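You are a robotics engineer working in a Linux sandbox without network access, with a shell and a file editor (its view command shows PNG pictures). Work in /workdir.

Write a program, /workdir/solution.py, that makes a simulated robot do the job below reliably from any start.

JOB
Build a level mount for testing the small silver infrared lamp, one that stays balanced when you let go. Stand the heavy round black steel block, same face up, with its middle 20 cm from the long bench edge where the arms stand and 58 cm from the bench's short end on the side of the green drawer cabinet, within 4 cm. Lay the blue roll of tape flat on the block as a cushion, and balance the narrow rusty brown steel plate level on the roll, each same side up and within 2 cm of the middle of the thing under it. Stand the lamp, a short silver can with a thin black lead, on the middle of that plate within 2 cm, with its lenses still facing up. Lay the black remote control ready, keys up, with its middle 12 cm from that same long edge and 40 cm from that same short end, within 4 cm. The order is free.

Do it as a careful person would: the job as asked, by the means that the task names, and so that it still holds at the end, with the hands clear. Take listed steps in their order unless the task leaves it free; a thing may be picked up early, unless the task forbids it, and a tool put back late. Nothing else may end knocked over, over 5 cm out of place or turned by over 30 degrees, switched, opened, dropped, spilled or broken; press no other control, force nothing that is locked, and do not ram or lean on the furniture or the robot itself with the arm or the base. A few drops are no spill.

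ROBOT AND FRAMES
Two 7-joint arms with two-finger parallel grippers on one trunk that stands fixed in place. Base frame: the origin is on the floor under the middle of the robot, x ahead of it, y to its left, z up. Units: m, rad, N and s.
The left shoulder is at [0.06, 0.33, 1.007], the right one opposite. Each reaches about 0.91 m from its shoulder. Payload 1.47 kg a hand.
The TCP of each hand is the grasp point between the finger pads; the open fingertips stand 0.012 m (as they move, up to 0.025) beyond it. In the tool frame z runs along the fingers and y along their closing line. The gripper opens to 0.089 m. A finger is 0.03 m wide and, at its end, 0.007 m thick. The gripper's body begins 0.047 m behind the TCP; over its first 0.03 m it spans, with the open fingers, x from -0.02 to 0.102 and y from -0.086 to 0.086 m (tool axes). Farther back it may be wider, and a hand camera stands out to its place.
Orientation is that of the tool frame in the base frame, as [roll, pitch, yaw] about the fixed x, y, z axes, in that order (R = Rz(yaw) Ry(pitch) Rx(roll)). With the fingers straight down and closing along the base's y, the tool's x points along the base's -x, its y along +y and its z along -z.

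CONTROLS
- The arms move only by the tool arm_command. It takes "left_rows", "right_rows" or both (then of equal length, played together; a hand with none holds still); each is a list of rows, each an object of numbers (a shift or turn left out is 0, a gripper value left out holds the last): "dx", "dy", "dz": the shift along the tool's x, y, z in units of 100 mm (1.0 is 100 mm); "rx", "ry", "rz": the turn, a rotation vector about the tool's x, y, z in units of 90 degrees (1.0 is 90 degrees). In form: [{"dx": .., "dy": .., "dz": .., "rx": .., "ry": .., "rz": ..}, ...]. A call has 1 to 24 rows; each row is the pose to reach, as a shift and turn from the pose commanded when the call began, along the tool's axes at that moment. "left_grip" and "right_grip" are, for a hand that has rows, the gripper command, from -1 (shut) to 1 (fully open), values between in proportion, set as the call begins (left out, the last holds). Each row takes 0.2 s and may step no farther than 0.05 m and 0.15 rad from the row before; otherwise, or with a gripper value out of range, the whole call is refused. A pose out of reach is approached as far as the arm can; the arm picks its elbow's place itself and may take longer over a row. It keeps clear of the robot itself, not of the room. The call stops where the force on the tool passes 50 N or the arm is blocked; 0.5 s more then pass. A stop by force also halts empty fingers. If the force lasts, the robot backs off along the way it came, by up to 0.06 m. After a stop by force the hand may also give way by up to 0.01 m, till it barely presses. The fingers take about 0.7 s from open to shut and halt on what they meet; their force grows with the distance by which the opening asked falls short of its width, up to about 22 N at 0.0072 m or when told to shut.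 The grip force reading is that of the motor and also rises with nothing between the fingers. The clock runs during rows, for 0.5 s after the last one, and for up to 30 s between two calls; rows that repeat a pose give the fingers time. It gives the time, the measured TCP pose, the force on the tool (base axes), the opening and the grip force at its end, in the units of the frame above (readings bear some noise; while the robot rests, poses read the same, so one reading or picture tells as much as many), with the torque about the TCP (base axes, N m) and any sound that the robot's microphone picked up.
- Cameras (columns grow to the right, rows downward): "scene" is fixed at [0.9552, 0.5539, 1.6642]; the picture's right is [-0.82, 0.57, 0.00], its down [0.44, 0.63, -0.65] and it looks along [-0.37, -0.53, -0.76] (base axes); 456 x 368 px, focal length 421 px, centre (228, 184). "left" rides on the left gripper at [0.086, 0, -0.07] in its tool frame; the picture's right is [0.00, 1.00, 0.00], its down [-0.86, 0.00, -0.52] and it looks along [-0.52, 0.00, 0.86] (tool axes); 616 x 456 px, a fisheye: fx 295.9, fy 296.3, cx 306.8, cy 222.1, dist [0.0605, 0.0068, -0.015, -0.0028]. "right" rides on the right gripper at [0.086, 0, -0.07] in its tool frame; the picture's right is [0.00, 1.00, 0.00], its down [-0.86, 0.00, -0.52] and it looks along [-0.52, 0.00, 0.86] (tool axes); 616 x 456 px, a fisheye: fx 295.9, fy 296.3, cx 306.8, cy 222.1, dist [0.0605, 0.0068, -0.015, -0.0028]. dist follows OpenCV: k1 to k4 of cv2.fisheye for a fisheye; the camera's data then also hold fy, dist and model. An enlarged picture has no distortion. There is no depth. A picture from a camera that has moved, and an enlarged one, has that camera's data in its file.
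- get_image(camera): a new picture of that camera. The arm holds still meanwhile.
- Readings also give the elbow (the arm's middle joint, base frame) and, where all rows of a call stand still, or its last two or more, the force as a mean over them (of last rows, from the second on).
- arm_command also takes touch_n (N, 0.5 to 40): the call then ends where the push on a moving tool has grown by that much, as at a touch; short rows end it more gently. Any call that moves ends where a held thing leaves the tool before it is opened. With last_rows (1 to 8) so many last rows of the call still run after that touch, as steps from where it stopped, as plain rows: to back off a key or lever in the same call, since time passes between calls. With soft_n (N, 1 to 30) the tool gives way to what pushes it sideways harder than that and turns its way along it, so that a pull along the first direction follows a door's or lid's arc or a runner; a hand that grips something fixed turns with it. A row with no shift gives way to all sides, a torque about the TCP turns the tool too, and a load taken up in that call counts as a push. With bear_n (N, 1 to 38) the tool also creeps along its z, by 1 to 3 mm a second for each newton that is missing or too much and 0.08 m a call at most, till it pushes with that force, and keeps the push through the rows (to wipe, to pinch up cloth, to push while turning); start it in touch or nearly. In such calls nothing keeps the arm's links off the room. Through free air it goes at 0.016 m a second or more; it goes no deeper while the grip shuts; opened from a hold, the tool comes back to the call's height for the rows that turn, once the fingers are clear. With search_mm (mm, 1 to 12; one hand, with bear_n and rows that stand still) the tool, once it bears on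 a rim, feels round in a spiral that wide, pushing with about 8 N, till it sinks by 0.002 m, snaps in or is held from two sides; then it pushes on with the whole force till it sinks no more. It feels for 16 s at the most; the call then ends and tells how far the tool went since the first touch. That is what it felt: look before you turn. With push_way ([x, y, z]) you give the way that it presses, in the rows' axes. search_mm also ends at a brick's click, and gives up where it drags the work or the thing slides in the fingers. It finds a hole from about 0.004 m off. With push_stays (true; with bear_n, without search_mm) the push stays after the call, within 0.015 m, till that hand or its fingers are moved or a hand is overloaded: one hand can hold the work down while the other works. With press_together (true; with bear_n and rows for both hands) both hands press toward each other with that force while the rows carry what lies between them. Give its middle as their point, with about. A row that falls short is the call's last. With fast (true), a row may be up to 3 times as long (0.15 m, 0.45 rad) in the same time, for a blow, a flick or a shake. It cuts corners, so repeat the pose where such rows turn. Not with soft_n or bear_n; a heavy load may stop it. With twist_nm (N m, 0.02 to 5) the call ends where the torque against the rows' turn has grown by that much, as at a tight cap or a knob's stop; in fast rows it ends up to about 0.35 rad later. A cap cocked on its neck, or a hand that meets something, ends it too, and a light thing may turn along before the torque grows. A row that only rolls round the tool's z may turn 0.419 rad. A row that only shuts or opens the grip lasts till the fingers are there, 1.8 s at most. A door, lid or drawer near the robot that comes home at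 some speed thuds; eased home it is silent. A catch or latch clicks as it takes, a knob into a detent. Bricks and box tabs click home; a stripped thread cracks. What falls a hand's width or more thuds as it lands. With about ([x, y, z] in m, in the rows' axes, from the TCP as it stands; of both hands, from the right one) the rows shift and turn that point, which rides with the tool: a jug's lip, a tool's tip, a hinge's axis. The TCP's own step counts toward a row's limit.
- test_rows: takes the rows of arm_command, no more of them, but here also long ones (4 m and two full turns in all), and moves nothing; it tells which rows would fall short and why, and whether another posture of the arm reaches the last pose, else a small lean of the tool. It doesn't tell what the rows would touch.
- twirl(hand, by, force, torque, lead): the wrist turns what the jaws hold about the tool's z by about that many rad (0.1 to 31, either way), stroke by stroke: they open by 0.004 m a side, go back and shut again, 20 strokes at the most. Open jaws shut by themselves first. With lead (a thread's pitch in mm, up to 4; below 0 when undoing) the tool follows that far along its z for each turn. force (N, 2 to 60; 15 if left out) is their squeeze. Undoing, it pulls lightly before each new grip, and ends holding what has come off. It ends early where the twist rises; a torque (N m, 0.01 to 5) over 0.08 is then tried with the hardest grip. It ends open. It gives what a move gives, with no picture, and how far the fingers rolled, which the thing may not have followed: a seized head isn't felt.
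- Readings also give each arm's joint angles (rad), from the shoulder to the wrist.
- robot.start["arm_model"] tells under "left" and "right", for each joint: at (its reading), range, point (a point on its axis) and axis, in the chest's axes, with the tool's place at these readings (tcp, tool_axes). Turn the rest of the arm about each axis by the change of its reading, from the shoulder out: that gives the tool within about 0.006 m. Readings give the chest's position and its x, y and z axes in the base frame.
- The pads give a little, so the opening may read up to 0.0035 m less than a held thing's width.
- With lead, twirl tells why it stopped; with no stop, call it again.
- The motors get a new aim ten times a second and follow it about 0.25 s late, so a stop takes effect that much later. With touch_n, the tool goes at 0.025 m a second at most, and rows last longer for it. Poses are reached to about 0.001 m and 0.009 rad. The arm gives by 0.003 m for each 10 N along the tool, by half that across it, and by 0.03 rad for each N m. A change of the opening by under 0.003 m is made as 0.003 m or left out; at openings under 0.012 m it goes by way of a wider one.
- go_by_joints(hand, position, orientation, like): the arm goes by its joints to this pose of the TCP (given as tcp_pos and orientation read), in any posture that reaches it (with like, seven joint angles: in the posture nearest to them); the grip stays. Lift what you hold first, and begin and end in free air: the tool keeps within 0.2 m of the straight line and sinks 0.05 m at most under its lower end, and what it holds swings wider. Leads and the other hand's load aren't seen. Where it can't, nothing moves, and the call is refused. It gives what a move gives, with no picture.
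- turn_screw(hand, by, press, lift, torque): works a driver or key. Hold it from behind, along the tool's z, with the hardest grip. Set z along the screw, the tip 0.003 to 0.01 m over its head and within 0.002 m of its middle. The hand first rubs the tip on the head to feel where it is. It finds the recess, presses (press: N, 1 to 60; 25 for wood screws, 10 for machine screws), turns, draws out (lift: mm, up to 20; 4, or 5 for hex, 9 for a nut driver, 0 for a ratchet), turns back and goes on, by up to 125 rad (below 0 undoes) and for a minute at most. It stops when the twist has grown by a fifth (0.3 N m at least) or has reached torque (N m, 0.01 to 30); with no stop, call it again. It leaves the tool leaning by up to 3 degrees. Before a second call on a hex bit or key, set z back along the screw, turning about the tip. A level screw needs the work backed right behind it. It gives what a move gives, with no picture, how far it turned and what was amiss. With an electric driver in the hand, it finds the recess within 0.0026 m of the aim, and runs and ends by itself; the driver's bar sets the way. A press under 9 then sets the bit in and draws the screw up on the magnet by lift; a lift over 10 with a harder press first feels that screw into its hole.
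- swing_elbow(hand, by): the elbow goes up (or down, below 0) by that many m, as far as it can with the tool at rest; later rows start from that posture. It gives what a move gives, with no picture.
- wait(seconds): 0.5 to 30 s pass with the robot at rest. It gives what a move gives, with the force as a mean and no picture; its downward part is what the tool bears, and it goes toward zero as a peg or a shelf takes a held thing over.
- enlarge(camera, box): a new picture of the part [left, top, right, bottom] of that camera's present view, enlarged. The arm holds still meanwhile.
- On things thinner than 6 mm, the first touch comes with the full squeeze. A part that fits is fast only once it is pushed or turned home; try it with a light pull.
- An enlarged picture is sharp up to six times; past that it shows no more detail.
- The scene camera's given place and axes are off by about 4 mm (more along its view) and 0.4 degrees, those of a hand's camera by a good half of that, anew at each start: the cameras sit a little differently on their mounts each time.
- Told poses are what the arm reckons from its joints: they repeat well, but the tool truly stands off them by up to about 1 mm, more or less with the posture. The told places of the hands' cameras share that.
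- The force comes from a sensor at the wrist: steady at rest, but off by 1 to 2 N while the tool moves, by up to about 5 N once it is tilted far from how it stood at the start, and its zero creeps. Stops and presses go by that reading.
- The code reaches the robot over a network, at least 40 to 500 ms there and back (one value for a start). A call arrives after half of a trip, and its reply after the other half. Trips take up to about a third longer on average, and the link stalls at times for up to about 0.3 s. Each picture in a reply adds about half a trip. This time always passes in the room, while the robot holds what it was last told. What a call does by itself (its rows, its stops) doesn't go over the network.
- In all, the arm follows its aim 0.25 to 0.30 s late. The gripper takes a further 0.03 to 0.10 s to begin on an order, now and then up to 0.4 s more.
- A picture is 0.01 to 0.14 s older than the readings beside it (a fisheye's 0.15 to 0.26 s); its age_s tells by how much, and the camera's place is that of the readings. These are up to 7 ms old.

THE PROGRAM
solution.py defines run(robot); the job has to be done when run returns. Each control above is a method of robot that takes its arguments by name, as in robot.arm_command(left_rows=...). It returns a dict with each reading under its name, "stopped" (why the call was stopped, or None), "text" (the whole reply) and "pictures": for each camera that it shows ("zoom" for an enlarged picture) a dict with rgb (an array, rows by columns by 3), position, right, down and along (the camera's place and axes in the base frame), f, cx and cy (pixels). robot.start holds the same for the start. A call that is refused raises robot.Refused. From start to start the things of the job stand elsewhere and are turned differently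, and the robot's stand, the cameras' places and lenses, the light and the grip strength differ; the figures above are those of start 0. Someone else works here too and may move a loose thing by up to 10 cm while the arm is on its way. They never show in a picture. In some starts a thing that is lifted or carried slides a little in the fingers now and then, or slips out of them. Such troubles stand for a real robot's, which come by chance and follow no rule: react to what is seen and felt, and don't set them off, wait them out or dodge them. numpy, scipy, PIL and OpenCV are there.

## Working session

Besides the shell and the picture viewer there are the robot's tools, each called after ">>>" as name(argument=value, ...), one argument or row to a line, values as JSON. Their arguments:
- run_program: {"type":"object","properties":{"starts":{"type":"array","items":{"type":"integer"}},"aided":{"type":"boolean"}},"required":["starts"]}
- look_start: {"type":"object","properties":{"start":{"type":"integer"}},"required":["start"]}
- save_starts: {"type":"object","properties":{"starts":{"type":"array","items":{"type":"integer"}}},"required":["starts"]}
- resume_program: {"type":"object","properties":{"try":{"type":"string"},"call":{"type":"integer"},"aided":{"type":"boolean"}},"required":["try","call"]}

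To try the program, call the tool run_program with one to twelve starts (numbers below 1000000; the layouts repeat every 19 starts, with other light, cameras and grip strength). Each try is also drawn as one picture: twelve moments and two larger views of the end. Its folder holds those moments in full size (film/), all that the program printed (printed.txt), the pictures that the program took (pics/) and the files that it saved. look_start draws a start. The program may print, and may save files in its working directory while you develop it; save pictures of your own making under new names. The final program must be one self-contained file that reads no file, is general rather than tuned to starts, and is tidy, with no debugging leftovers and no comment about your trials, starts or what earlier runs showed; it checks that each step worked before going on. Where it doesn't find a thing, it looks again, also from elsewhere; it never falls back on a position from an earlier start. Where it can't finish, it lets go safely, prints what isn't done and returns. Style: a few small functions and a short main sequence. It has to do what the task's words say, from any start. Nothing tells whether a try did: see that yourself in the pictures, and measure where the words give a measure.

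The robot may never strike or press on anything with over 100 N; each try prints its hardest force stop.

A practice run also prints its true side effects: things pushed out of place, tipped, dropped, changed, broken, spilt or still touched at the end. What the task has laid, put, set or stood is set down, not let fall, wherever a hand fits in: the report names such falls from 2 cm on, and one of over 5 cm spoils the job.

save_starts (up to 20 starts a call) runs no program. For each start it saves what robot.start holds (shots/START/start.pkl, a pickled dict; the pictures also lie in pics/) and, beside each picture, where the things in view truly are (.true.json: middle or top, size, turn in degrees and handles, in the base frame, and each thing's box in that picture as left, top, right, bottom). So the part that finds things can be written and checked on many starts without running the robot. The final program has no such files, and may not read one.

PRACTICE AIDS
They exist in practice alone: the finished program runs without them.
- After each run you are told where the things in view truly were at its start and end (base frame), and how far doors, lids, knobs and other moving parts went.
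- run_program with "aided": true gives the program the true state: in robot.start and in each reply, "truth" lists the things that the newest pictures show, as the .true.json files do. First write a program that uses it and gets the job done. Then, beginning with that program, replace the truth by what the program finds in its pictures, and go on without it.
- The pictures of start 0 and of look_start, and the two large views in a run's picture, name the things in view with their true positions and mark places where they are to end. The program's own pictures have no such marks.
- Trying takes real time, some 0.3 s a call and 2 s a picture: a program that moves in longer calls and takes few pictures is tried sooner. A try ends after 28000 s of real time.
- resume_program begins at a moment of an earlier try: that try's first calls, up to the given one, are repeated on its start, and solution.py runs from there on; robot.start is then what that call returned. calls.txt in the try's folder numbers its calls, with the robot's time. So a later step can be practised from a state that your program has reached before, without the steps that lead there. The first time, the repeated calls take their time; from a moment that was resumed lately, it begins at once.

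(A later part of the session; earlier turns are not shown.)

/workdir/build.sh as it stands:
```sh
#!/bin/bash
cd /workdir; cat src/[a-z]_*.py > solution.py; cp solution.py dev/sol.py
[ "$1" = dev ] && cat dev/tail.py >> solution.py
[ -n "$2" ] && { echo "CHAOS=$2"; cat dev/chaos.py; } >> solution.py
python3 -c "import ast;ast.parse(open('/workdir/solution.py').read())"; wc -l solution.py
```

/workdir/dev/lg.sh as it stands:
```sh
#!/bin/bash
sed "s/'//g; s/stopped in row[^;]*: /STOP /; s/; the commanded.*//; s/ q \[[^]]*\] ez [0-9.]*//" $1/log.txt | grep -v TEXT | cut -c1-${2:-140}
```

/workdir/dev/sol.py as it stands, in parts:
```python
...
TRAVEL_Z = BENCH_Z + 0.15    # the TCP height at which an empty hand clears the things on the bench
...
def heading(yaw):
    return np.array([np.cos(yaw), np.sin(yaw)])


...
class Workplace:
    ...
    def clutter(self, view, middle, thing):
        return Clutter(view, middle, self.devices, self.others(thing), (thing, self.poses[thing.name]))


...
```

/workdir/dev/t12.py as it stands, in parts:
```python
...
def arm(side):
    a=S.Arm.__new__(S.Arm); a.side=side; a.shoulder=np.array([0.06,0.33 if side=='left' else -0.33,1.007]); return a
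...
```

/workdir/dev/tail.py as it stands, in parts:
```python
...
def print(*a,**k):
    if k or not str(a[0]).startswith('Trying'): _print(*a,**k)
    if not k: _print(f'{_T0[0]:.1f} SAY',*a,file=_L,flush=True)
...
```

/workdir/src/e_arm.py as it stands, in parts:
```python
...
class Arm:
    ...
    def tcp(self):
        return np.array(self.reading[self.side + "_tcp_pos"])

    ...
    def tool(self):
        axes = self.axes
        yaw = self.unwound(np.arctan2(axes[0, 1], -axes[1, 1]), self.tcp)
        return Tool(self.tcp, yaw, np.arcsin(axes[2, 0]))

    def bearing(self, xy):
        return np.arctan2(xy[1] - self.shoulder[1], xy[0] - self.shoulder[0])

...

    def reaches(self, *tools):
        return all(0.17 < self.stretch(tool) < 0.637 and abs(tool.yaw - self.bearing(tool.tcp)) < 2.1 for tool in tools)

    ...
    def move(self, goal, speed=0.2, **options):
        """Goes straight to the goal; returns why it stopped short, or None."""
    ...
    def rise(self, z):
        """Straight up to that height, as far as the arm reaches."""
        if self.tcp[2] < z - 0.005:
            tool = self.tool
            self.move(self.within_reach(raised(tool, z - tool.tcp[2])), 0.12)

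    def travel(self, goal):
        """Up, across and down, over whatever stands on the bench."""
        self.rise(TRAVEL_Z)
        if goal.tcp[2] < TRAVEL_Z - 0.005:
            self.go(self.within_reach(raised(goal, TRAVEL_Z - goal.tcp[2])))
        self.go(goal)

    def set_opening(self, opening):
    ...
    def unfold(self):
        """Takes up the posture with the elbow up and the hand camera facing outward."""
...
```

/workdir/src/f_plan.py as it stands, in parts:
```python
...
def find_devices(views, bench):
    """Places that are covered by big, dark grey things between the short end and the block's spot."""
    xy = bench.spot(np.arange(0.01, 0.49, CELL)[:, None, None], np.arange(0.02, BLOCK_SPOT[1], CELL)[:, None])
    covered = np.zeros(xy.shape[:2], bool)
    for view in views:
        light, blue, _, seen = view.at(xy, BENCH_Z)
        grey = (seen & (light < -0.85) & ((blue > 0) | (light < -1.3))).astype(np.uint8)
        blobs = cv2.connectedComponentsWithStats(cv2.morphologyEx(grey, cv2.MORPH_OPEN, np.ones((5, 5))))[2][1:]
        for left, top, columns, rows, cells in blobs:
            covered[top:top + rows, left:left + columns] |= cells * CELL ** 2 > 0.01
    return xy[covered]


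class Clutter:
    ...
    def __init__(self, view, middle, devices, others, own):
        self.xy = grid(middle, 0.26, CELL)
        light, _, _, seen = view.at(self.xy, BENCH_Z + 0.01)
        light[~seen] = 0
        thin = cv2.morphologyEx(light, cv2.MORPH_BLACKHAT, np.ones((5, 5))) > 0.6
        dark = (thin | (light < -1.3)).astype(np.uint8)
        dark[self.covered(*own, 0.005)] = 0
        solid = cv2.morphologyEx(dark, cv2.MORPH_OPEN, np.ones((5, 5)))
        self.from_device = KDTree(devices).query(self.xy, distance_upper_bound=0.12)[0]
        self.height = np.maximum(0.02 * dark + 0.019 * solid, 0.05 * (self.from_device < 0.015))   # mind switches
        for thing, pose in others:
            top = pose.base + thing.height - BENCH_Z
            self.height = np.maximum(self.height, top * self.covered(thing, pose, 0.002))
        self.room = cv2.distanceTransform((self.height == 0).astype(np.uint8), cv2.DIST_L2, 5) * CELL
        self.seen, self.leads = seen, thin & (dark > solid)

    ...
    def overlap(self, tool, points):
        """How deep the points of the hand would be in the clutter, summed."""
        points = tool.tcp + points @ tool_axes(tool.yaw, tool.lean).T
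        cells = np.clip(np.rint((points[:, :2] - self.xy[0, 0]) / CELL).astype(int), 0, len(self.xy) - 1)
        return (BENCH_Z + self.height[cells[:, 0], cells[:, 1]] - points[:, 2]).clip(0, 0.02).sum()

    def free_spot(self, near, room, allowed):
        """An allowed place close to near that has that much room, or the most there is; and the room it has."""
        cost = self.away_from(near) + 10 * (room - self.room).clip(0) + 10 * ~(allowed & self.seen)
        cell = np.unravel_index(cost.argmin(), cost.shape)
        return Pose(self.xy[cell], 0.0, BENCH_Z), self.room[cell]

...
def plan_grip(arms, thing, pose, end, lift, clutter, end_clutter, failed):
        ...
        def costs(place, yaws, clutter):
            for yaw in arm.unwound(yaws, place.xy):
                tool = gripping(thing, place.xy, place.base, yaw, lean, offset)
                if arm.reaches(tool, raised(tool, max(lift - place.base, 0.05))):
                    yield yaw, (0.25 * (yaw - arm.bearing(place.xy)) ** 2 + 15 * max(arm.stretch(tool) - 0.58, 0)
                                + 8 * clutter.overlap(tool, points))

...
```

>>> run_program(
  starts=[31,21,28,29,23,37],
  aided=true,
)

```text
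start 31: the program ran to its end; ended at 313 s after 187 calls; force stops 0; side effects: none; picture: runs/018_start31/film.png
truly, at the start (base frame, m): round steel block middle [0.639, -0.096, 0.881], turned 8.0 degrees; test area top [0.51, -0.08, 0.86], turned -90.0 degrees; insulating tape middle [0.798, -0.165, 0.872], turned -104.0 degrees; rusty steel plate middle [0.522, -0.141, 0.863], turned -90.0 degrees; infrared lamp middle [0.618, 0.277, 0.895], turned -90.0 degrees; remote control middle [0.697, 0.212, 0.866], turned -90.0 degrees; camera stand middle [0.448, 0.244, 0.893], turned to -0.0 degrees (shut 0.0, open 70.0); extension jack middle [0.436, 0.143, 0.866], turned 173.0 degrees; pink power jack middle [0.386, 0.251, 0.866], turned -169.0 degrees; black power lead middle [0.414, 0.256, 0.869]; camera B2 video jack middle [0.387, 0.265, 0.867], turned 180.0 degrees; black video lead middle [0.414, 0.262, 0.868]; wing nut middle [0.475, 0.239, 0.873], turned to -0.0 degrees (shut 0.0, open 90.0); extension plug middle [0.481, 0.115, 0.865], turned -14.0 degrees; black extension lead middle [0.497, 0.188, 0.863]; bullet camera middle [0.489, 0.285, 0.892], turned -104.0 degrees
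truly, at the end (base frame, m): round steel block middle [0.577, 0.033, 0.877], turned 8.0 degrees; test area top [0.51, -0.08, 0.86], turned -90.0 degrees; insulating tape middle [0.575, 0.037, 0.903], turned -95.0 degrees; rusty steel plate middle [0.575, 0.035, 0.916], turned -121.0 degrees; infrared lamp middle [0.575, 0.039, 0.953], turned -90.0 degrees; remote control middle [0.499, -0.148, 0.866], turned -130.0 degrees; white terminal plug middle [0.466, 0.544, 0.889], turned 123.0 degrees; big hank's outer power plug middle [0.47, 0.527, 0.887], turned 91.0 degrees; marker pen middle [0.428, -0.41, 0.869], turned -87.0 degrees; camera B1 video jack middle [0.44, 0.466, 0.867], turned 67.0 degrees; red power jack middle [0.447, 0.478, 0.867], turned 142.0 degrees; camera stand middle [0.467, 0.369, 0.891], turned to 4.6 degrees (shut 0.0, open 70.0); wing nut middle [0.496, 0.362, 0.91], turned to 0.0 degrees (shut 0.0, open 90.0); big hank's outer white video plug middle [0.487, 0.544, 0.89], turned 75.0 degrees; thin white lead middle [0.506, 0.513, 0.892]; small hook middle [0.409, 0.626, 0.886], turned -90.0 degrees
truly, parts that move: camera stand turns from 0 (shut) to 70 (open) degrees: -0 at the start, -0 to 4.6 on the way, 4.6 at the end; wing nut turns from 0 (shut) to 90 (open) degrees: -0 at the start, -0 to -0 on the way, 0 at the end; recorder switch turns from -12 (shut) to 12 (open) degrees: -12 at the start, -12 to -12 on the way, -12 at the end; erase button slides from 0 (shut) to 2 (open) mm: -0 at the start, -0 to -0 on the way, -0 at the end; snapshot button slides from 0 (shut) to 2 (open) mm: -0 at the start, -0 to -0 on the way, -0 at the end; wing nut turns from 0 (shut) to 90 (open) degrees: -0 at the start, -0 to -0 on the way, -0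 at the end; wing nut turns from 0 (shut) to 90 (open) degrees: 0 at the start, 0 to 0 on the way, 0 at the end; lamp bracket turns from 0 (shut) to 80 (open) degrees: 0 at the start, 0 to 0.5 on the way, 0.5 at the end
Everything is in place.
tilts [0, 180, 0, 1, 0]

start 21: the program ran to its end; ended at 300 s after 180 calls; force stops 0; side effects: none; picture: runs/018_start21/film.png
truly, at the start (base frame, m): round steel block middle [0.466, -0.49, 0.877], turned 63.0 degrees; test area top [0.304, -0.417, 0.86], turned -135.0 degrees; insulating tape middle [0.526, -0.649, 0.872], turned 68.0 degrees; rusty steel plate middle [0.246, -0.447, 0.863], turned -135.0 degrees; infrared lamp middle [0.633, -0.241, 0.895], turned -135.0 degrees; remote control middle [0.643, -0.343, 0.866], turned -135.0 degrees; pink power jack middle [0.451, -0.095, 0.866], turned 146.0 degrees; camera B2 video jack middle [0.461, -0.086, 0.867], turned 135.0 degrees; camera stand middle [0.489, -0.144, 0.893], turned to -0.0 degrees (shut 0.0, open 70.0); black power lead middle [0.474, -0.111, 0.869]; black video lead middle [0.478, -0.108, 0.868]; wing nut middle [0.505, -0.166, 0.873], turned to -0.0 degrees (shut 0.0, open 90.0); extension jack middle [0.41, -0.207, 0.866], turned 128.0 degrees; black video test lead middle [0.476, -0.606, 0.874]; recorder switch middle [0.299, -0.642, 0.887], turned to -12.0 degrees (shut -12.0, open 12.0); bullet camera middle [0.548, -0.144, 0.892], turned -149.0 degrees
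truly, at the end (base frame, m): round steel block middle [0.429, -0.39, 0.877], turned 61.0 degrees; test area top [0.304, -0.417, 0.86], turned -135.0 degrees; insulating tape middle [0.429, -0.391, 0.903], turned 79.0 degrees; rusty steel plate middle [0.427, -0.391, 0.916], turned -172.0 degrees; infrared lamp middle [0.43, -0.39, 0.953], turned -129.0 degrees; remote control middle [0.245, -0.46, 0.866], turned -135.0 degrees; lamp bracket middle [0.43, -0.39, 0.928], turned to 0.6 degrees (shut 0.0, open 80.0); recorder switch middle [0.299, -0.642, 0.887], turned to -12.0 degrees (shut -12.0, open 12.0); erase button middle [0.296, -0.684, 0.911], slid to -0.0 (shut 0.0, open 0.002); snapshot button middle [0.321, -0.71, 0.911], slid to -0.0 (shut 0.0, open 0.002); black video test lead middle [0.476, -0.607, 0.874]; record button middle [0.347, -0.735, 0.911], slid to -0.0 (shut 0.0, open 0.002); test recorder middle [0.311, -0.757, 0.962], turned 135.0 degrees; extension plug middle [0.422, -0.259, 0.865], turned -59.0 degrees; black power lead middle [0.499, -0.283, 0.883]; coupler's grey jack middle [0.115, -0.61, 0.867], turned 45.0 degrees
truly, parts that move: camera stand turns from 0 (shut) to 70 (open) degrees: -0 at the start, -0 to -0 on the way, -0 at the end; wing nut turns from 0 (shut) to 90 (open) degrees: -0 at the start, -0 to -0 on the way, 0 at the end; recorder switch turns from -12 (shut) to 12 (open) degrees: -12 at the start, -12 to -12 on the way, -12 at the end; erase button slides from 0 (shut) to 2 (open) mm: -0 at the start, -0 to -0 on the way, -0 at the end; snapshot button slides from 0 (shut) to 2 (open) mm: -0 at the start, -0 to -0 on the way, -0 at the end; record button slides from 0 (shut) to 2 (open) mm: -0 at the start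, -0 to -0 on the way, -0 at the end; mute key slides from 0 (shut) to 1 (open) mm: -0 at the start, -0 to -0 on the way, -0 at the end; slow key slides from 0 (shut) to 1 (open) mm: -0 at the start, -0 to -0 on the way, -0 at the end
Everything is in place.
tilts [0, 0, 0, 1, 0]

start 28: the program ran to its end; ended at 278 s after 158 calls; force stops 0; side effects: none; picture: runs/018_start28/film.png
truly, at the start (base frame, m): round steel block middle [0.804, -0.055, 0.881], turned 78.0 degrees; test area top [0.51, -0.08, 0.86], turned -90.0 degrees; insulating tape middle [0.67, -0.165, 0.869], turned -18.0 degrees; rusty steel plate middle [0.584, -0.22, 0.863], turned -90.0 degrees; infrared lamp middle [0.618, 0.277, 0.895], turned -90.0 degrees; remote control middle [0.697, 0.212, 0.866], turned -90.0 degrees; extension jack middle [0.436, 0.143, 0.866], turned 173.0 degrees; camera stand middle [0.448, 0.244, 0.893], turned to -0.0 degrees (shut 0.0, open 70.0); extension plug middle [0.481, 0.115, 0.865], turned -14.0 degrees; pink power jack middle [0.386, 0.251, 0.866], turned -169.0 degrees; black power lead middle [0.414, 0.256, 0.869]; black video lead middle [0.414, 0.262, 0.868]; camera B2 video jack middle [0.387, 0.265, 0.867], turned 180.0 degrees; wing nut middle [0.475, 0.239, 0.873], turned to -0.0 degrees (shut 0.0, open 90.0); black extension lead middle [0.497, 0.188, 0.863]; bullet camera middle [0.489, 0.285, 0.892], turned -104.0 degrees
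truly, at the end (base frame, m): round steel block middle [0.576, 0.031, 0.877], turned 78.0 degrees; test area top [0.51, -0.08, 0.86], turned -90.0 degrees; insulating tape middle [0.58, 0.027, 0.903], turned -44.0 degrees; rusty steel plate middle [0.581, 0.024, 0.916], turned -121.0 degrees; infrared lamp middle [0.582, 0.029, 0.953], turned -90.0 degrees; remote control middle [0.495, -0.148, 0.866], turned -130.0 degrees; white terminal plug middle [0.466, 0.544, 0.889], turned 123.0 degrees; big hank's outer power plug middle [0.47, 0.527, 0.887], turned 91.0 degrees; marker pen middle [0.428, -0.41, 0.869], turned -87.0 degrees; camera B1 video jack middle [0.44, 0.466, 0.867], turned 67.0 degrees; red power jack middle [0.447, 0.478, 0.867], turned 142.0 degrees; camera stand middle [0.467, 0.369, 0.891], turned to 4.6 degrees (shut 0.0, open 70.0); wing nut middle [0.496, 0.362, 0.91], turned to 0.0 degrees (shut 0.0, open 90.0); big hank's outer white video plug middle [0.487, 0.544, 0.89], turned 75.0 degrees; thin white lead middle [0.506, 0.513, 0.892]; small hook middle [0.409, 0.626, 0.886], turned -90.0 degrees
truly, parts that move: camera stand turns from 0 (shut) to 70 (open) degrees: -0 at the start, -0 to 4.6 on the way, 4.6 at the end; wing nut turns from 0 (shut) to 90 (open) degrees: -0 at the start, -0 to -0 on the way, 0 at the end; recorder switch turns from -12 (shut) to 12 (open) degrees: -12 at the start, -12 to -12 on the way, -12 at the end; erase button slides from 0 (shut) to 2 (open) mm: -0 at the start, -0 to -0 on the way, -0 at the end; snapshot button slides from 0 (shut) to 2 (open) mm: -0 at the start, -0 to -0 on the way, -0 at the end; wing nut turns from 0 (shut) to 90 (open) degrees: -0 at the start, -0 to -0 on the way, -0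 at the end; wing nut turns from 0 (shut) to 90 (open) degrees: 0 at the start, 0 to 0 on the way, 0 at the end; lamp bracket turns from 0 (shut) to 80 (open) degrees: 0 at the start, 0 to 0.7 on the way, 0.7 at the end
Everything is in place.
tilts [0, 0, 0, 1, 0]

start 29: the program ran to its end; ended at 361 s after 181 calls; force stops 0; side effects: none; picture: runs/018_start29/film.png
truly, at the start (base frame, m): round steel block middle [0.778, 0.058, 0.877], turned -88.0 degrees; test area top [0.56, -0.03, 0.86], turned -90.0 degrees; insulating tape middle [0.733, -0.104, 0.873], turned -49.0 degrees; rusty steel plate middle [0.52, -0.03, 0.863], turned -90.0 degrees; infrared lamp middle [0.668, 0.327, 0.895], turned -90.0 degrees; remote control middle [0.747, 0.262, 0.866], turned -90.0 degrees; extension jack middle [0.486, 0.193, 0.866], turned 173.0 degrees; pink power jack middle [0.436, 0.301, 0.866], turned -169.0 degrees; camera stand middle [0.498, 0.294, 0.893], turned to -0.0 degrees (shut 0.0, open 70.0); camera B2 video jack middle [0.437, 0.315, 0.867], turned 180.0 degrees; black power lead middle [0.464, 0.306, 0.869]; black video lead middle [0.464, 0.312, 0.868]; extension plug middle [0.531, 0.165, 0.865], turned -14.0 degrees; wing nut middle [0.525, 0.289, 0.873], turned to -0.0 degrees (shut 0.0, open 90.0); black extension lead middle [0.547, 0.238, 0.863]; bullet camera middle [0.539, 0.335, 0.892], turned -104.0 degrees
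truly, at the end (base frame, m): round steel block middle [0.627, 0.078, 0.877], turned -88.0 degrees; test area top [0.56, -0.03, 0.86], turned -90.0 degrees; insulating tape middle [0.628, 0.074, 0.903], turned -46.0 degrees; rusty steel plate middle [0.627, 0.072, 0.916], turned -31.0 degrees; infrared lamp middle [0.622, 0.072, 0.953], turned -90.0 degrees; remote control middle [0.546, -0.102, 0.866], turned -120.0 degrees; camera stand middle [0.517, 0.419, 0.891], turned to 4.6 degrees (shut 0.0, open 70.0); wing nut middle [0.546, 0.411, 0.91], turned to 0.0 degrees (shut 0.0, open 90.0); camera B1 video jack middle [0.49, 0.516, 0.867], turned 67.0 degrees; red power jack middle [0.497, 0.528, 0.867], turned 142.0 degrees; marker pen middle [0.478, -0.36, 0.869], turned -87.0 degrees; big hank's outer power plug middle [0.52, 0.577, 0.887], turned 91.0 degrees; camera B2 video jack middle [0.437, 0.315, 0.867], turned 180.0 degrees; white terminal plug middle [0.516, 0.594, 0.889], turned 123.0 degrees; pink power jack middle [0.436, 0.301, 0.866], turned -169.0 degrees; bullet camera middle [0.563, 0.454, 0.892], turned -113.0 degrees
truly, parts that move: camera stand turns from 0 (shut) to 70 (open) degrees: -0 at the start, -0 to 4.6 on the way, 4.6 at the end; wing nut turns from 0 (shut) to 90 (open) degrees: -0 at the start, -0 to -0 on the way, 0 at the end; recorder switch turns from -12 (shut) to 12 (open) degrees: -12 at the start, -12 to -12 on the way, -12 at the end; erase button slides from 0 (shut) to 2 (open) mm: -0 at the start, -0 to -0 on the way, -0 at the end; snapshot button slides from 0 (shut) to 2 (open) mm: -0 at the start, -0 to -0 on the way, -0 at the end; record button slides from 0 (shut) to 2 (open) mm: -0 at the start, -0 to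 -0 on the way, -0 at the end; wing nut turns from 0 (shut) to 90 (open) degrees: -0 at the start, -0 to -0 on the way, -0 at the end; wing nut turns from 0 (shut) to 90 (open) degrees: 0 at the start, 0 to 0 on the way, 0 at the end
Everything is in place.
tilts [0, 0, 0, 1, 0]

start 23: the program ran to its end; ended at 724 s after 491 calls; force stops 0; side effects: none; picture: runs/018_start23/film.png
truly, at the start (base frame, m): round steel block middle [0.721, -0.172, 0.88], turned 161.0 degrees; test area top [0.56, -0.13, 0.86], turned -90.0 degrees; insulating tape middle [0.888, -0.07, 0.872], turned -154.0 degrees; rusty steel plate middle [0.525, -0.254, 0.863], turned -90.0 degrees; infrared lamp middle [0.668, 0.227, 0.895], turned -90.0 degrees; remote control middle [0.62, 0.088, 0.866], turned -177.0 degrees; extension jack middle [0.486, 0.093, 0.866], turned 173.0 degrees; camera stand middle [0.498, 0.194, 0.893], turned to -0.0 degrees (shut 0.0, open 70.0); pink power jack middle [0.436, 0.201, 0.866], turned -169.0 degrees; extension plug middle [0.531, 0.065, 0.865], turned -14.0 degrees; camera B2 video jack middle [0.437, 0.215, 0.867], turned 180.0 degrees; black power lead middle [0.464, 0.206, 0.869]; black video lead middle [0.464, 0.212, 0.868]; wing nut middle [0.525, 0.189, 0.873], turned to -0.0 degrees (shut 0.0, open 90.0); black extension lead middle [0.547, 0.138, 0.863]; bullet camera middle [0.539, 0.235, 0.892], turned -104.0 degrees
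truly, at the end (base frame, m): round steel block middle [0.721, -0.172, 0.88], turned 161.0 degrees; test area top [0.56, -0.13, 0.86], turned -90.0 degrees; insulating tape middle [0.621, -0.142, 0.869], turned -144.0 degrees; rusty steel plate middle [0.525, -0.254, 0.863], turned -90.0 degrees; infrared lamp middle [0.668, 0.227, 0.895], turned -90.0 degrees; remote control middle [0.62, 0.088, 0.866], turned -177.0 degrees; small hook middle [0.459, 0.576, 0.886], turned -90.0 degrees; thin black lead middle [0.478, 0.579, 0.889]; marker pen middle [0.478, -0.46, 0.869], turned -87.0 degrees; white terminal plug middle [0.516, 0.494, 0.889], turned 123.0 degrees; big hank's outer power plug middle [0.52, 0.477, 0.887], turned 91.0 degrees; big hank's power jack middle [0.501, 0.557, 0.887], turned -36.0 degrees; thin white lead middle [0.505, 0.544, 0.883]; camera B1 video jack middle [0.49, 0.416, 0.867], turned 67.0 degrees; red power jack middle [0.497, 0.428, 0.867], turned 142.0 degrees; big hank's outer white video plug middle [0.537, 0.494, 0.89], turned 75.0 degrees
truly, parts that move: camera stand turns from 0 (shut) to 70 (open) degrees: -0 at the start, -0 to -0 on the way, -0 at the end; wing nut turns from 0 (shut) to 90 (open) degrees: -0 at the start, -0 to -0 on the way, -0 at the end; recorder switch turns from -12 (shut) to 12 (open) degrees: -12 at the start, -12 to -12 on the way, -12 at the end; erase button slides from 0 (shut) to 2 (open) mm: -0 at the start, -0 to -0 on the way, -0 at the end; snapshot button slides from 0 (shut) to 2 (open) mm: -0 at the start, -0 to -0 on the way, -0 at the end; blue down key slides from 0 (shut) to 1 (open) mm: -0 at the start, -0 to -0 on the way, -0 at the end; wing nut turns from 0 (shut) to 90 (open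) degrees: -0 at the start, -0 to -0 on the way, -0 at the end; blue right key slides from 0 (shut) to 1 (open) mm: -0 at the start, -0 to -0 on the way, -0 at the end
Giving up a step: the steel block couldn't be brought to its place
Giving up a step: the remote control couldn't be brought to its place
Giving up a step: the remote control couldn't be brought to its place
Not in place: steel block, roll of tape, steel plate, remote control, infrared lamp
tilts [7, 0, 0, 0, 0]

start 37: the program ran to its end; ended at 291 s after 161 calls; force stops 0; side effects: none; picture: runs/018_start37/film.png
truly, at the start (base frame, m): round steel block middle [0.82, -0.063, 0.879], turned -46.0 degrees; test area top [0.56, -0.08, 0.86], turned -90.0 degrees; insulating tape middle [0.888, -0.126, 0.871], turned -88.0 degrees; rusty steel plate middle [0.563, -0.119, 0.863], turned -90.0 degrees; infrared lamp middle [0.668, 0.277, 0.895], turned -90.0 degrees; remote control middle [0.747, 0.212, 0.866], turned -90.0 degrees; pink power jack middle [0.436, 0.251, 0.866], turned -169.0 degrees; camera stand middle [0.498, 0.244, 0.893], turned to -0.0 degrees (shut 0.0, open 70.0); camera B2 video jack middle [0.437, 0.265, 0.867], turned 180.0 degrees; black power lead middle [0.464, 0.256, 0.869]; black video lead middle [0.464, 0.262, 0.868]; extension jack middle [0.486, 0.143, 0.866], turned 173.0 degrees; wing nut middle [0.525, 0.239, 0.873], turned to -0.0 degrees (shut 0.0, open 90.0); extension plug middle [0.531, 0.115, 0.865], turned -14.0 degrees; bullet camera middle [0.539, 0.285, 0.892], turned -104.0 degrees; black extension lead middle [0.547, 0.188, 0.863]
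truly, at the end (base frame, m): round steel block middle [0.625, 0.032, 0.877], turned -45.0 degrees; test area top [0.56, -0.08, 0.86], turned -90.0 degrees; insulating tape middle [0.626, 0.028, 0.903], turned -89.0 degrees; rusty steel plate middle [0.626, 0.024, 0.916], turned -132.0 degrees; infrared lamp middle [0.625, 0.022, 0.953], turned -90.0 degrees; remote control middle [0.549, -0.146, 0.866], turned -120.0 degrees; marker pen middle [0.478, -0.41, 0.869], turned -87.0 degrees; camera B1 video jack middle [0.49, 0.466, 0.867], turned 67.0 degrees; white terminal plug middle [0.516, 0.544, 0.889], turned 123.0 degrees; red power jack middle [0.497, 0.478, 0.867], turned 142.0 degrees; big hank's outer power plug middle [0.52, 0.527, 0.887], turned 91.0 degrees; small hook middle [0.459, 0.626, 0.886], turned -90.0 degrees; camera stand middle [0.517, 0.369, 0.891], turned to 4.6 degrees (shut 0.0, open 70.0); thin black lead middle [0.478, 0.629, 0.889]; big hank's outer white video plug middle [0.537, 0.544, 0.89], turned 75.0 degrees; thin white lead middle [0.505, 0.594, 0.883]
truly, parts that move: camera stand turns from 0 (shut) to 70 (open) degrees: -0 at the start, -0 to 4.6 on the way, 4.6 at the end; wing nut turns from 0 (shut) to 90 (open) degrees: -0 at the start, -0 to -0 on the way, 0 at the end; recorder switch turns from -12 (shut) to 12 (open) degrees: -12 at the start, -12 to -12 on the way, -12 at the end; erase button slides from 0 (shut) to 2 (open) mm: -0 at the start, -0 to -0 on the way, -0 at the end; snapshot button slides from 0 (shut) to 2 (open) mm: -0 at the start, -0 to -0 on the way, -0 at the end; record button slides from 0 (shut) to 2 (open) mm: -0 at the start, -0 to -0 on the way, -0 at the end; wing nut turns from 0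 (shut) to 90 (open) degrees: -0 at the start, -0 to -0 on the way, -0 at the end; wing nut turns from 0 (shut) to 90 (open) degrees: 0 at the start, 0 to 0 on the way, 0 at the end
Everything is in place.
tilts [0, 0, 0, 1, 0]
```

```bash
cd /workdir && dev/lg.sh runs/018_start31 170 | sed -n 17,52p; echo; dev/lg.sh runs/018_start23 170 | grep -E "SAY|PLAN" | uniq -c -f1 | head -20
```

```text
32.3    r 15  [0.7649, -0.1697, 1.0093] F [0.4, 0.1, -0.2] w 0.0888  
32.3 match 8 roll of tape r 0.16 base 0.86 score 0.84 ([0.799, -0.163], 0) (err, [1.0, 2.0], z, 0.859, tilt, 5)
32.3 match 8 roll of tape r 0.16 base 0.894 score 0.0 None None
34.8    r 7  [0.5408, -0.0671, 1.1182] F [0.1, 0.2, 0.3] w 0.0888  
34.8 PLAN roll of tape right yaw/lean/end [60.0, 35.0, 20.0] off 0.0 lift 0.905 end [0.475, -0.247] cpu 0.2
37.3    r 3 {right_grip: 0.9325842696629212} [0.5405, -0.0658, 1.1171] F [0.3, -0.1, 0.0] w 0.0859  
40.3    r 8  [0.7974, -0.1673, 1.0107] F [0.2, 0.2, -0.3] w 0.0859  
41.6    r 2  [0.796, -0.1677, 0.95] F [0.1, 0.0, 0.3] w 0.0859 STOP the arm was blocked
41.6 SAY Trying again: the right arm didnt arrive (STOP the arm was blocked
42.9    r 3  [0.796, -0.1679, 1.0087] F [0.3, 0.0, -0.4] w 0.0859  
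44.9    r 7  [0.7634, -0.1707, 1.0105] F [0.0, 0.0, -0.1] w 0.0859  
44.9 match 10 roll of tape r 0.16 base 0.86 score 0.82 ([0.843, -0.056], 0) (err, [1.0, 3.0], z, 0.864, tilt, 180)
44.9 match 10 roll of tape r 0.16 base 0.894 score 0.39 ([0.836, -0.076], 0) (err, [-6.0, -17.0], z, 0.864, tilt, 180)
47.4    r 4  [0.8205, -0.0646, 1.0058] F [0.3, 0.0, 0.1] w 0.0859  
47.4 match 11 roll of tape r 0.16 base 0.86 score 0.86 ([0.843, -0.057], 0) (err, [1.0, 2.0], z, 0.864, tilt, 180)
47.4 match 11 roll of tape r 0.16 base 0.894 score 0.4 ([0.848, -0.056], 0) (err, [6.0, 3.0], z, 0.864, tilt, 180)
50.7    r 8  [0.5424, -0.0664, 1.1157] F [0.3, -0.1, -0.2] w 0.0859  
50.7 PLAN roll of tape right yaw/lean/end [10.0, 40.0, 20.0] off 0.0 lift 0.909 end [0.475, -0.031] cpu 0.2
53.2    r 3 {right_grip: 0.9325842696629212} [0.541, -0.0655, 1.117] F [0.3, 0.0, -0.2] w 0.0859  
55.5    r 8  [0.8379, -0.058, 1.0097] F [0.4, 0.1, -0.5] w 0.0859  
56.7    r 2  [0.8378, -0.0589, 0.9458] F [0.1, -0.5, 0.1] w 0.0859  
56.7 match 13 roll of tape r 0.04 base 0.86 score 0.86 ([0.843, -0.059], 0) (err, [1.0, -0.0], z, 0.864, tilt, 180)
58.7    r 6 {touch_n: 6} [0.838, -0.0585, 0.9196] F [0.2, 0.0, 0.1] w 0.0859  
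60.9    r 8 {touch_n: 6} [0.8378, -0.0594, 0.8911] F [0.3, -0.1, -0.1] w 0.0859  
60.9 match 14 roll of tape r 0.04 base 0.86 score 0.86 ([0.843, -0.059], 0) (err, [1.0, -0.0], z, 0.864, tilt, 180)
62.8    r 3 {right_grip: 0.2359550561797754} [0.8379, -0.0594, 0.8916] F [0.2, 0.1, 0.1] w 0.0616  
64.0    r 3 {right_grip: -1.0} [0.8379, -0.0591, 0.8916] F [0.2, -0.1, -0.1] w 0.0616  
65.6    r 5  [0.8376, -0.0591, 0.94] F [0.2, 0.1, -0.5] w 0.0616  
71.1    r 24  [0.4695, -0.0316, 0.9392] F [0.3, 0.1, -0.3] w 0.0616  
73.5    r 9 {touch_n: 4} [0.4706, -0.0334, 0.9034] F [0.4, 0.2, -0.3] w 0.0616  
76.9    r 18 {touch_n: 3} [0.4704, -0.0326, 0.8877] F [0.2, 0.3, 0.1] w 0.0616 STOP the force on the tool changed by as much as was asked
78.6    r 3 {right_grip: 0.9325842696629212} [0.4704, -0.0327, 0.8877] F [0.1, -0.1, -0.2] w 0.0856  
80.2    r 5  [0.4696, -0.0324, 0.9355] F [0.5, 0.0, 0.1] w 0.0856  
81.6    r 4  [0.4696, -0.0325, 1.0095] F [-0.1, -0.1, -0.2] w 0.0856  
83.2    r 4  [0.6001, -0.1125, 1.0264] F [0.0, 0.2, -0.1] w 0.0856  
83.2 match 15 steel block r 0.008 base 0.86 score 0.83 ([0.64, -0.094], 0) (err, [1.0, 2.0], z, 0.863, tilt, 0)

      1 39.0 PLAN roll of tape right yaw/lean/end [-0.0, 55.0, 10.0] off 0.0 lift 0.909 end [0.622, -0.141] cpu 0.1
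      1 72.3 PLAN steel block right yaw/lean/end [10.0, 10.0, 20.0] off 0.0 lift 0.905 end [0.625, -0.019] cpu 0.3
      1 76.4 SAY Trying again: the right arm didnt arrive (out of reach)
      1 81.1 PLAN steel block right yaw/lean/end [10.0, 10.0, 20.0] off 0.0 lift 0.905 end [0.623, -0.019] cpu 0.3
      1 85.7 SAY Trying again: the right arm didnt arrive (out of reach)
      1 90.5 PLAN steel block right yaw/lean/end [0.0, 10.0, 20.0] off 0.0 lift 0.905 end [0.623, -0.017] cpu 0.3
      1 94.6 SAY Trying again: the right arm didnt arrive (out of reach)
      1 100.1 PLAN steel block right yaw/lean/end [20.0, 10.0, 20.0] off 0.0 lift 0.905 end [0.625, -0.019] cpu 0.3
      1 105.2 SAY Trying again: the right arm didnt arrive (out of reach)
      1 109.9 PLAN steel block right yaw/lean/end [10.0, 10.0, 20.0] off 0.0 lift 0.905 end [0.623, -0.021] cpu 0.3
      1 114.2 SAY Trying again: the right arm didnt arrive (out of reach)
      1 119.2 PLAN steel block right yaw/lean/end [10.0, 10.0, 20.0] off 0.0 lift 0.905 end [0.623, -0.021] cpu 0.3
      1 123.5 SAY Trying again: the right arm didnt arrive (out of reach)
      1 128.1 PLAN steel block right yaw/lean/end [10.0, 10.0, 20.0] off 0.0 lift 0.905 end [0.625, -0.019] cpu 0.3
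      1 132.2 SAY Trying again: the right arm didnt arrive (out of reach)
      1 136.9 PLAN steel block right yaw/lean/end [10.0, 10.0, 20.0] off 0.0 lift 0.905 end [0.623, -0.021] cpu 0.3
      1 141.3 SAY Trying again: the right arm didnt arrive (out of reach)
      1 146.6 PLAN steel block right yaw/lean/end [20.0, 10.0, 20.0] off 0.0 lift 0.905 end [0.625, -0.021] cpu 0.3
      1 151.6 SAY Trying again: the right arm didnt arrive (out of reach)
      1 156.1 PLAN steel block right yaw/lean/end [10.0, 10.0, 20.0] off 0.0 lift 0.905 end [0.627, -0.021] cpu 0.3
```

```bash
cd /workdir && grep -A3 "^40.3" runs/018_start31/log.txt | cut -c1-420; sed -n '/^3[0-9]\./,/^86\./p' runs/018_start23/log.txt | grep -v "match\|TEXT" | sed "s/'//g; s/ F \[[^]]*\]//" | cut -c1-150 | head -42; ls runs/018_start31/film | head -20
```

```text
40.3    r 8  [0.7974, -0.1673, 1.0107] F [0.2, 0.2, -0.3] w 0.0859 q [-0.2, 0.8, 0.5, 1.0, 0.1, 1.0, -1.0] ez 1.17  
41.6    r 2  [0.796, -0.1677, 0.95] F [0.1, 0.0, 0.3] w 0.0859 q [-0.2, 0.9, 0.5, 1.1, 0.1, 0.9, -1.0] ez 1.16 stopped in row 2 (right hand): the arm was blocked; the commanded pose is now the measured one 
41.6 TEXT ["right joints allow a turn about the tool's z of: [4.363, -2.269]", 'the right forearm leant on something, up to 27 N', 'stops so far: 1', 'stopped in row 2 (right hand): the arm was blocked; the commanded pose is now the measured one']
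41.6 SAY Trying again: the right arm didn't arrive (stopped in row 2 (right hand): the arm was blocked; the commanded pose is now the measured one)
35.1    l 19  [0.3252, 0.4762, 1.1759] w 0.0888 q [0.5, -0.9, -0.5, 2.0, -0.5, 1.7, 0.5] ez 1.24  
36.0    l 1  [0.3241, 0.4731, 1.1766] w 0.0888 q [0.5, -0.9, -0.5, 2.0, -0.5, 1.7, 0.5] ez 1.23  
39.0    r 12  [0.5909, -0.1167, 1.1143] w 0.0888 q [-0.1, -0.1, 0.4, 1.9, 0.0, 0.8, -0.0] ez 1.3  
39.0 PLAN roll of tape right yaw/lean/end [-0.0, 55.0, 10.0] off 0.0 lift 0.909 end [0.622, -0.141] cpu 0.1
41.3    r 3 {right_grip: 0.9325842696629212} [0.5906, -0.1177, 1.1143] w 0.086 q [-0.1, -0.1, 0.4, 1.9, 0.0, 0.8, -0.0] ez 1.3  
44.4    r 8  [0.8832, -0.0732, 1.0105] w 0.086 q [0.3, 1.0, 0.0, 0.8, -0.7, 0.5, 0.8] ez 1.12  
45.4    r 2  [0.8818, -0.0714, 0.9461] w 0.086 q [0.4, 1.0, -0.1, 0.9, -0.7, 0.3, 0.9] ez 1.11  
48.1    r 6 {touch_n: 6} [0.8825, -0.072, 0.9145] w 0.086 q [0.4, 1.1, -0.1, 0.9, -0.7, 0.3, 1.0] ez 1.09  
50.1    r 7 {touch_n: 6} [0.8825, -0.071, 0.8908] w 0.086 q [0.4, 1.1, -0.1, 0.9, -0.7, 0.3, 1.0] ez 1.08  
51.9    r 3 {right_grip: 0.2359550561797754} [0.8824, -0.0707, 0.8909] w 0.0616 q [0.4, 1.1, -0.1, 0.9, -0.7, 0.3, 1.0] ez 1.08  
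53.1    r 3 {right_grip: -1.0} [0.8823, -0.0707, 0.891] w 0.0616 q [0.4, 1.1, -0.1, 0.9, -0.7, 0.3, 1.0] ez 1.08  
54.5    r 4  [0.8822, -0.072, 0.9387] w 0.0616 q [0.4, 1.1, -0.1, 0.9, -0.7, 0.3, 0.9] ez 1.11  
58.8    r 18  [0.6148, -0.1424, 0.9375] w 0.0616 q [1.5, 0.8, -1.5, 2.3, -0.9, -0.7, 1.5] ez 1.2  
61.2    r 9 {touch_n: 4} [0.6144, -0.1424, 0.9025] w 0.0616 q [1.4, 0.9, -1.4, 2.3, -0.8, -0.8, 1.4] ez 1.18  
64.2    r 18 {touch_n: 3} [0.6151, -0.143, 0.8903] w 0.0616 q [1.4, 1.0, -1.4, 2.3, -0.7, -0.8, 1.4] ez 1.17 stopped in row 12 (right hand): the force
65.8    r 3 {right_grip: 0.9325842696629212} [0.6152, -0.143, 0.8905] w 0.0856 q [1.4, 0.9, -1.4, 2.3, -0.8, -0.8, 1.4] ez 1.17  
67.4    r 5  [0.6148, -0.1425, 0.939] w 0.0856 q [1.5, 0.8, -1.5, 2.3, -0.9, -0.7, 1.4] ez 1.21  
68.8    r 3  [0.6146, -0.1422, 1.0096] w 0.0856 q [1.6, 0.4, -1.6, 2.2, -1.4, -0.4, 1.7] ez 1.27  
70.6    r 4  [0.6839, -0.1848, 1.0246] w 0.0856 q [0.6, 1.0, -1.3, 0.8, -1.9, -1.3, 2.7] ez 1.16  
72.3    r 5  [0.5925, -0.0405, 1.0581] w 0.0856 q [1.0, 0.9, -1.4, 1.0, -2.0, -1.3, 2.6] ez 1.19  
72.3 PLAN steel block right yaw/lean/end [10.0, 10.0, 20.0] off 0.0 lift 0.905 end [0.625, -0.019] cpu 0.3
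74.4    r 3 {right_grip: 0.8426966292134832} [0.5924, -0.04, 1.0577] w 0.0816 q [1.0, 0.9, -1.4, 1.0, -2.0, -1.3, 2.6] ez 1.19  
75.6    r 5  [0.619, -0.0678, 1.0469] w 0.0816 q [0.7, 1.0, -1.4, 0.5, -1.8, -1.5, 2.9] ez 1.15  
76.4    r 4  [0.6201, -0.069, 1.0469] w 0.0816 q [0.7, 1.1, -1.4, 0.5, -1.8, -1.5, 2.9] ez 1.15  
76.4 SAY Trying again: the right arm didnt arrive (out of reach)
77.8    r 3 {right_grip: 1.0} [0.62, -0.0689, 1.0469] w 0.0888 q [0.7, 1.1, -1.4, 0.5, -1.8, -1.5, 2.9] ez 1.15  
79.4    r 4  [0.683, -0.1804, 1.0252] w 0.0888 q [0.6, 1.0, -1.4, 0.8, -1.9, -1.3, 2.7] ez 1.15  
81.1    r 5  [0.5929, -0.0408, 1.0566] w 0.0888 q [1.0, 0.9, -1.4, 1.0, -2.0, -1.4, 2.6] ez 1.18  
81.1 PLAN steel block right yaw/lean/end [10.0, 10.0, 20.0] off 0.0 lift 0.905 end [0.623, -0.019] cpu 0.3
83.4    r 3 {right_grip: 0.8426966292134832} [0.5926, -0.0403, 1.0563] w 0.0816 q [1.0, 0.9, -1.4, 1.0, -2.0, -1.4, 2.6] ez 1.18  
84.9    r 5  [0.6201, -0.0693, 1.0452] w 0.0816 q [0.6, 1.1, -1.4, 0.4, -1.9, -1.5, 2.9] ez 1.14  
85.7    r 4  [0.6201, -0.0712, 1.0444] w 0.0816 q [0.6, 1.1, -1.4, 0.4, -1.9, -1.5, 2.9] ez 1.14  
85.7 SAY Trying again: the right arm didnt arrive (out of reach)
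87.1    r 3 {right_grip: 1.0} [0.6201, -0.0711, 1.0443] w 0.0888 q [0.6, 1.1, -1.4, 0.4, -1.9, -1.5, 2.9] ez 1.14  
88.7    r 4  [0.6842, -0.1821, 1.0248] w 0.0888 q [0.6, 1.0, -1.3, 0.8, -1.9, -1.3, 2.7] ez 1.15  
90.5    r 5  [0.5914, -0.0402, 1.0574] w 0.0888 q [1.0, 0.9, -1.4, 1.0, -2.0, -1.3, 2.6] ez 1.19  
90.5 PLAN steel block right yaw/lean/end [0.0, 10.0, 20.0] off 0.0 lift 0.905 end [0.623, -0.017] cpu 0.3
92.7    r 3 {right_grip: 0.8426966292134832} [0.5915, -0.0406, 1.0571] w 0.0816 q [1.0, 0.9, -1.4, 1.0, -2.0, -1.3, 2.6] ez 1.19  
93.8    r 6  [0.6206, -0.071, 1.0462] w 0.0816 q [0.7, 1.1, -1.4, 0.5, -1.8, -1.5, 2.9] ez 1.15  
94.6    r 4  [0.6206, -0.0718, 1.0464] w 0.0816 q [0.7, 1.1, -1.4, 0.5, -1.8, -1.5, 2.9] ez 1.15  
94.6 SAY Trying again: the right arm didnt arrive (out of reach)
96.0    r 3 {right_grip: 1.0} [0.6209, -0.0727, 1.0454] w 0.0888 q [0.6, 1.1, -1.4, 0.5, -1.8, -1.5, 2.9] ez 1.14  
00_0s.png
01_28s.png
02_53s.png
03_71s.png
04_89s.png
05_108s.png
06_135s.png
07_160s.png
08_190s.png
09_224s.png
10_281s.png
11_313s.png
```

```bash
cd /workdir && grep -l "leant" runs/*/log.txt; python3 - <<'E'
import glob,re,numpy as np
for d in sorted(glob.glob('runs/0*')):
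    try: L=open(d+'/log.txt').read()
    except: continue
    q=np.array([eval(m) for m in re.findall(r" q (\[.*?\])",L)])
    if len(q)>50 and (q[:,5].min()<0.45 or abs(q[:,4]).max()>1.2 or abs(q[:,2]).max()>1.2): print(d[5:],'q3',q[:,2].min(),q[:,2].max(),'q5',q[:,4].min(),q[:,4].max(),'q6',q[:,5].min(),'last',q[-1])
E
python3 - <<'E'
import pickle,json,glob
s=pickle.load(open(glob.glob('/workdir/shots/0/start.pkl')[0],'rb')); print(json.dumps(s['arm_model']['right'])[:1500])
for f in glob.glob('/workdir/shots/*/pics/*scene.true.json')[:40]:
    t=json.load(open(f)); t=t if isinstance(t,list) else t.get('things',t)
    r=[x for x in t if x['name']=='test recorder']
    if r: print(r[0]); break
E
```

```text
runs/018_start31/log.txt
006_start0 q3 -1.4 0.5 q5 -0.6 0.7 q6 -0.2 last [ 0.7 -1.  -0.5  2.  -0.6  1.8  0.7]
006_start6 q3 -0.8 0.6 q5 -1.0 0.4 q6 0.0 last [ 0.5 -0.9 -0.5  2.  -0.5  1.7  0.6]
007_start11 q3 -0.8 0.6 q5 -0.7 0.5 q6 0.2 last [ 0.6 -0.9 -0.5  2.  -0.5  1.8  0.6]
007_start15 q3 -1.7 -0.2 q5 -0.8 0.5 q6 0.5 last [ 0.4 -0.8 -0.4  2.1 -0.4  1.7  0.5]
007_start18 q3 -2.9 0.5 q5 -1.1 0.8 q6 -0.3 last [ 2.1  0.7 -2.9  2.1  0.2  1.6 -0.3]
007_start3 q3 -0.9 0.6 q5 -0.5 0.5 q6 0.1 last [ 0.5 -0.9 -0.5  2.  -0.5  1.7  0.5]
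007_start4 q3 -2.2 0.5 q5 -1.2 0.8 q6 -0.3 last [ 1.3 -1.3 -0.5  2.  -0.9  2.2  1. ]
007_start7 q3 -2.9 0.6 q5 -0.8 1.1 q6 -0.0 last [ 0.8 -1.  -0.5  2.  -0.6  1.8  0.7]
007_start9 q3 -0.8 0.8 q5 -0.8 0.4 q6 0.2 last [ 0.6 -0.9 -0.5  2.  -0.5  1.7  0.6]
008_start10 q3 -2.9 0.5 q5 -1.0 0.7 q6 0.2 last [ 2.1  0.7 -2.8  2.1  0.3  1.6 -0.3]
008_start13 q3 -0.9 0.5 q5 -0.8 0.4 q6 -0.0 last [ 0.7 -0.9 -0.5  2.  -0.6  1.8  0.6]
008_start14 q3 -0.9 0.6 q5 -0.9 0.4 q6 0.2 last [ 0.6 -0.9 -0.5  2.  -0.5  1.8  0.6]
008_start16 q3 -0.4 2.1 q5 -0.6 0.4 q6 0.5 last [-0.9 -0.7  0.2  2.1  0.2  1.6 -0.2]
016_start31 q3 -0.4 2.6 q5 -1.5 0.6 q6 0.5 last [-2.2  1.1  2.6  2.  -0.7  1.9  0.8]
016_start35 q3 -2.9 0.9 q5 -0.6 0.5 q6 0.4 last [-0.6 -0.7  0.   2.1  0.   1.5 -0. ]
018_start23 q3 -2.3 0.4 q5 -2.8 0.2 q6 -1.7 last [ 1.2  0.5 -2.3  1.6 -2.7 -1.6  2.6]
018_start28 q3 -0.8 0.5 q5 -0.7 0.4 q6 0.2 last [ 0.2 -0.8 -0.4  2.1 -0.3  1.6  0.4]
018_start29 q3 -0.6 0.6 q5 -0.5 0.4 q6 0.1 last [-0.2 -0.7 -0.1  2.1 -0.1  1.6  0.1]
018_start31 q3 -1.2 0.5 q5 -1.5 0.6 q6 0.1 last [ 0.8 -1.  -0.5  2.  -0.7  1.9  0.7]
018_start37 q3 -0.9 0.6 q5 -2.0 0.5 q6 -0.1 last [ 0.3 -0.8 -0.4  2.1 -0.4  1.7  0.4]
{"at": [0.73618, -0.20577, -0.07522, 1.70152, -0.01501, 1.64497, -2.47907], "range": [[-3.05433, 3.05433], [-2.02458, 2.05949], [-3.05433, 3.05433], [-0.05236, 3.15905], [-3.05433, 3.05433], [-1.65806, 3.10669], [-3.05433, 3.05433]], "point": [[0.06, -0.33, 0.0], [0.06, -0.33, 0.0], [0.0156, -0.3702, 0.2868], [0.0562, -0.3387, 0.2975], [0.322, -0.1334, 0.4003], [0.322, -0.1334, 0.4003], [0.3819, -0.0867, 0.3033]], "axis": [[0.0, 0.0, 1.0], [-0.6714, 0.7411, 0.0], [-0.1515, -0.1372, 0.9789], [-0.615, 0.7883, 0.0154], [0.787, 0.6125, 0.0744], [-0.6142, 0.7891, 0.0003], [0.0001, 0.0005, -1.0]], "slides":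 [false, false, false, false, false, false, false], "tcp": [0.382, -0.0866, 0.1535], "tool_axes": [[-1.0, 0.0012, -0.0001], [0.0012, 1.0, 0.0005], [0.0001, 0.0005, -1.0]]}
{'name': 'test recorder', 'centre': [0.382, -0.757, 0.962], 'size': [0.24, 0.14, 0.205], 'yaw': 135.0, 'tilt': 0, 'foot_top_z': [0.86, 1.065], 'box': [0, 113, 127, 234]}
```

```bash
cd /workdir && python3 - <<'E'
p='src/e_arm.py'; s=open(p).read()
s=s.replace('''    def reaches(self, *tools):''','''    def forearm(self, tool):
        """Places on the bench that lie under the wrist and the forearm."""
        wrist = tool.tcp[:2] - 0.247 * np.sin(tool.lean) * heading(tool.yaw)
        return wrist - np.outer((0, 0.08, 0.16), heading(self.bearing(wrist)))

    def reaches(self, *tools):''')
s=s.replace('''        self.rise(TRAVEL_Z)
        if goal.tcp[2] < TRAVEL_Z - 0.005:''','''        self.rise(TRAVEL_Z)
        if self.reading[self.side + "_joint angles"][5] < 0:      # the wrist has flipped over, which costs reach
            self.move(self.rest)
            self.unfold()
        if goal.tcp[2] < TRAVEL_Z - 0.005:''')
open(p,'w').write(s)
p='src/f_plan.py'; s=open(p).read()
s=s.replace("    return xy[covered]\n","    return KDTree(xy[covered])\n")
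s=s.replace('''"""Places that are covered by big,''','''"""The places that are covered by big,''')
s=s.replace("KDTree(devices).query(self.xy,","devices.query(self.xy,")
s=s.replace("self.seen, self.leads = seen, thin & (dark > solid)","self.seen, self.leads, self.devices = seen, thin & (dark > solid), devices")
s=s.replace('''    def free_spot(self''','''    def overhang(self, places):
        """How far these places reach over the devices, which may be tall, summed."""
        return (0.02 - self.devices.query(places, distance_upper_bound=0.02)[0]).clip(0).sum()

    def free_spot(self''')
s=s.replace("+ 8 * clutter.overlap(tool, points))","+ 8 * clutter.overlap(tool, points) + 150 * clutter.overhang(arm.forearm(tool)))")
open(p,'w').write(s)
E
./build.sh dev; for t in tape plate block; do python3 dev/t12.py $t 2; done;  python3 dev/t12.py tape 2 >/dev/null; grep -n "^3[0-9] \|^4[0-9] " runs/018_start23/calls.txt | tr '\n' ';'
```

```text
943 solution.py
['37:10/45/0.000', '31:20/20/0.000', '29:-40/40/0.000', '28:70/0/0.000', '23:20/0/0.000', '21:-50/0/0.000', '35:-0/25/0.000', '20:-50/0/0.000', '17:60/10/0.000', '0:-30/45/0.000', '8:60/30/0.000', '14:10/20/0.000', '13:10/10/0.000', '7:20/35/0.000', '3:20/10/0.000', '15:-0/0/0.000', '11:50/10/0.000', '6:-20/45/0.000']
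['37:81/5/0.000', '31:81/0/0.000', '29:-100/0/0.000', '28:81/0/0.012', '21:36/0/0.000', '35:81/0/0.000', '20:36/0/0.000', '17:80/10/0.012', '8:81/0/0.000', '14:-100/5/0.000', '13:81/0/0.000', '7:80/20/-0.012', '4:81/0/-0.012', '3:-99/0/0.000', '15:-54/0/0.024', '11:81/0/-0.012', '6:81/0/0.024', '0:-100/0/0.000']
['37:20/40/0.000', '31:30/0/0.000', '29:-20/30/0.000', '28:20/35/0.000', '23:10/10/0.000', '21:-20/0/0.000', '35:30/0/0.000', '20:-20/0/0.000', '17:-30/15/0.000', '0:-10/30/0.000', '8:-30/10/0.000', '14:20/40/0.000', '13:20/40/0.000', '7:30/25/0.000', '3:-20/30/0.000', '15:30/0/0.000', '11:10/35/0.000', '6:20/40/0.000']
30:30 64.2 s arm_command;31:31 65.8 s arm_command;32:32 67.4 s arm_command;33:33 68.8 s arm_command;34:34 70.6 s arm_command;35:35 70.6 s get_image;36:36 72.3 s arm_command;37:37 72.4 s get_image;38:38 74.4 s arm_command;39:39 75.6 s arm_command;40:40 76.4 s arm_command;41:41 77.8 s arm_command;42:42 79.4 s arm_command;43:43 79.4 s get_image;44:44 81.1 s arm_command;45:45 81.2 s get_image;46:46 83.4 s arm_command;47:47 84.9 s arm_command;48:48 85.7 s arm_command;49:49 87.1 s arm_command;
```

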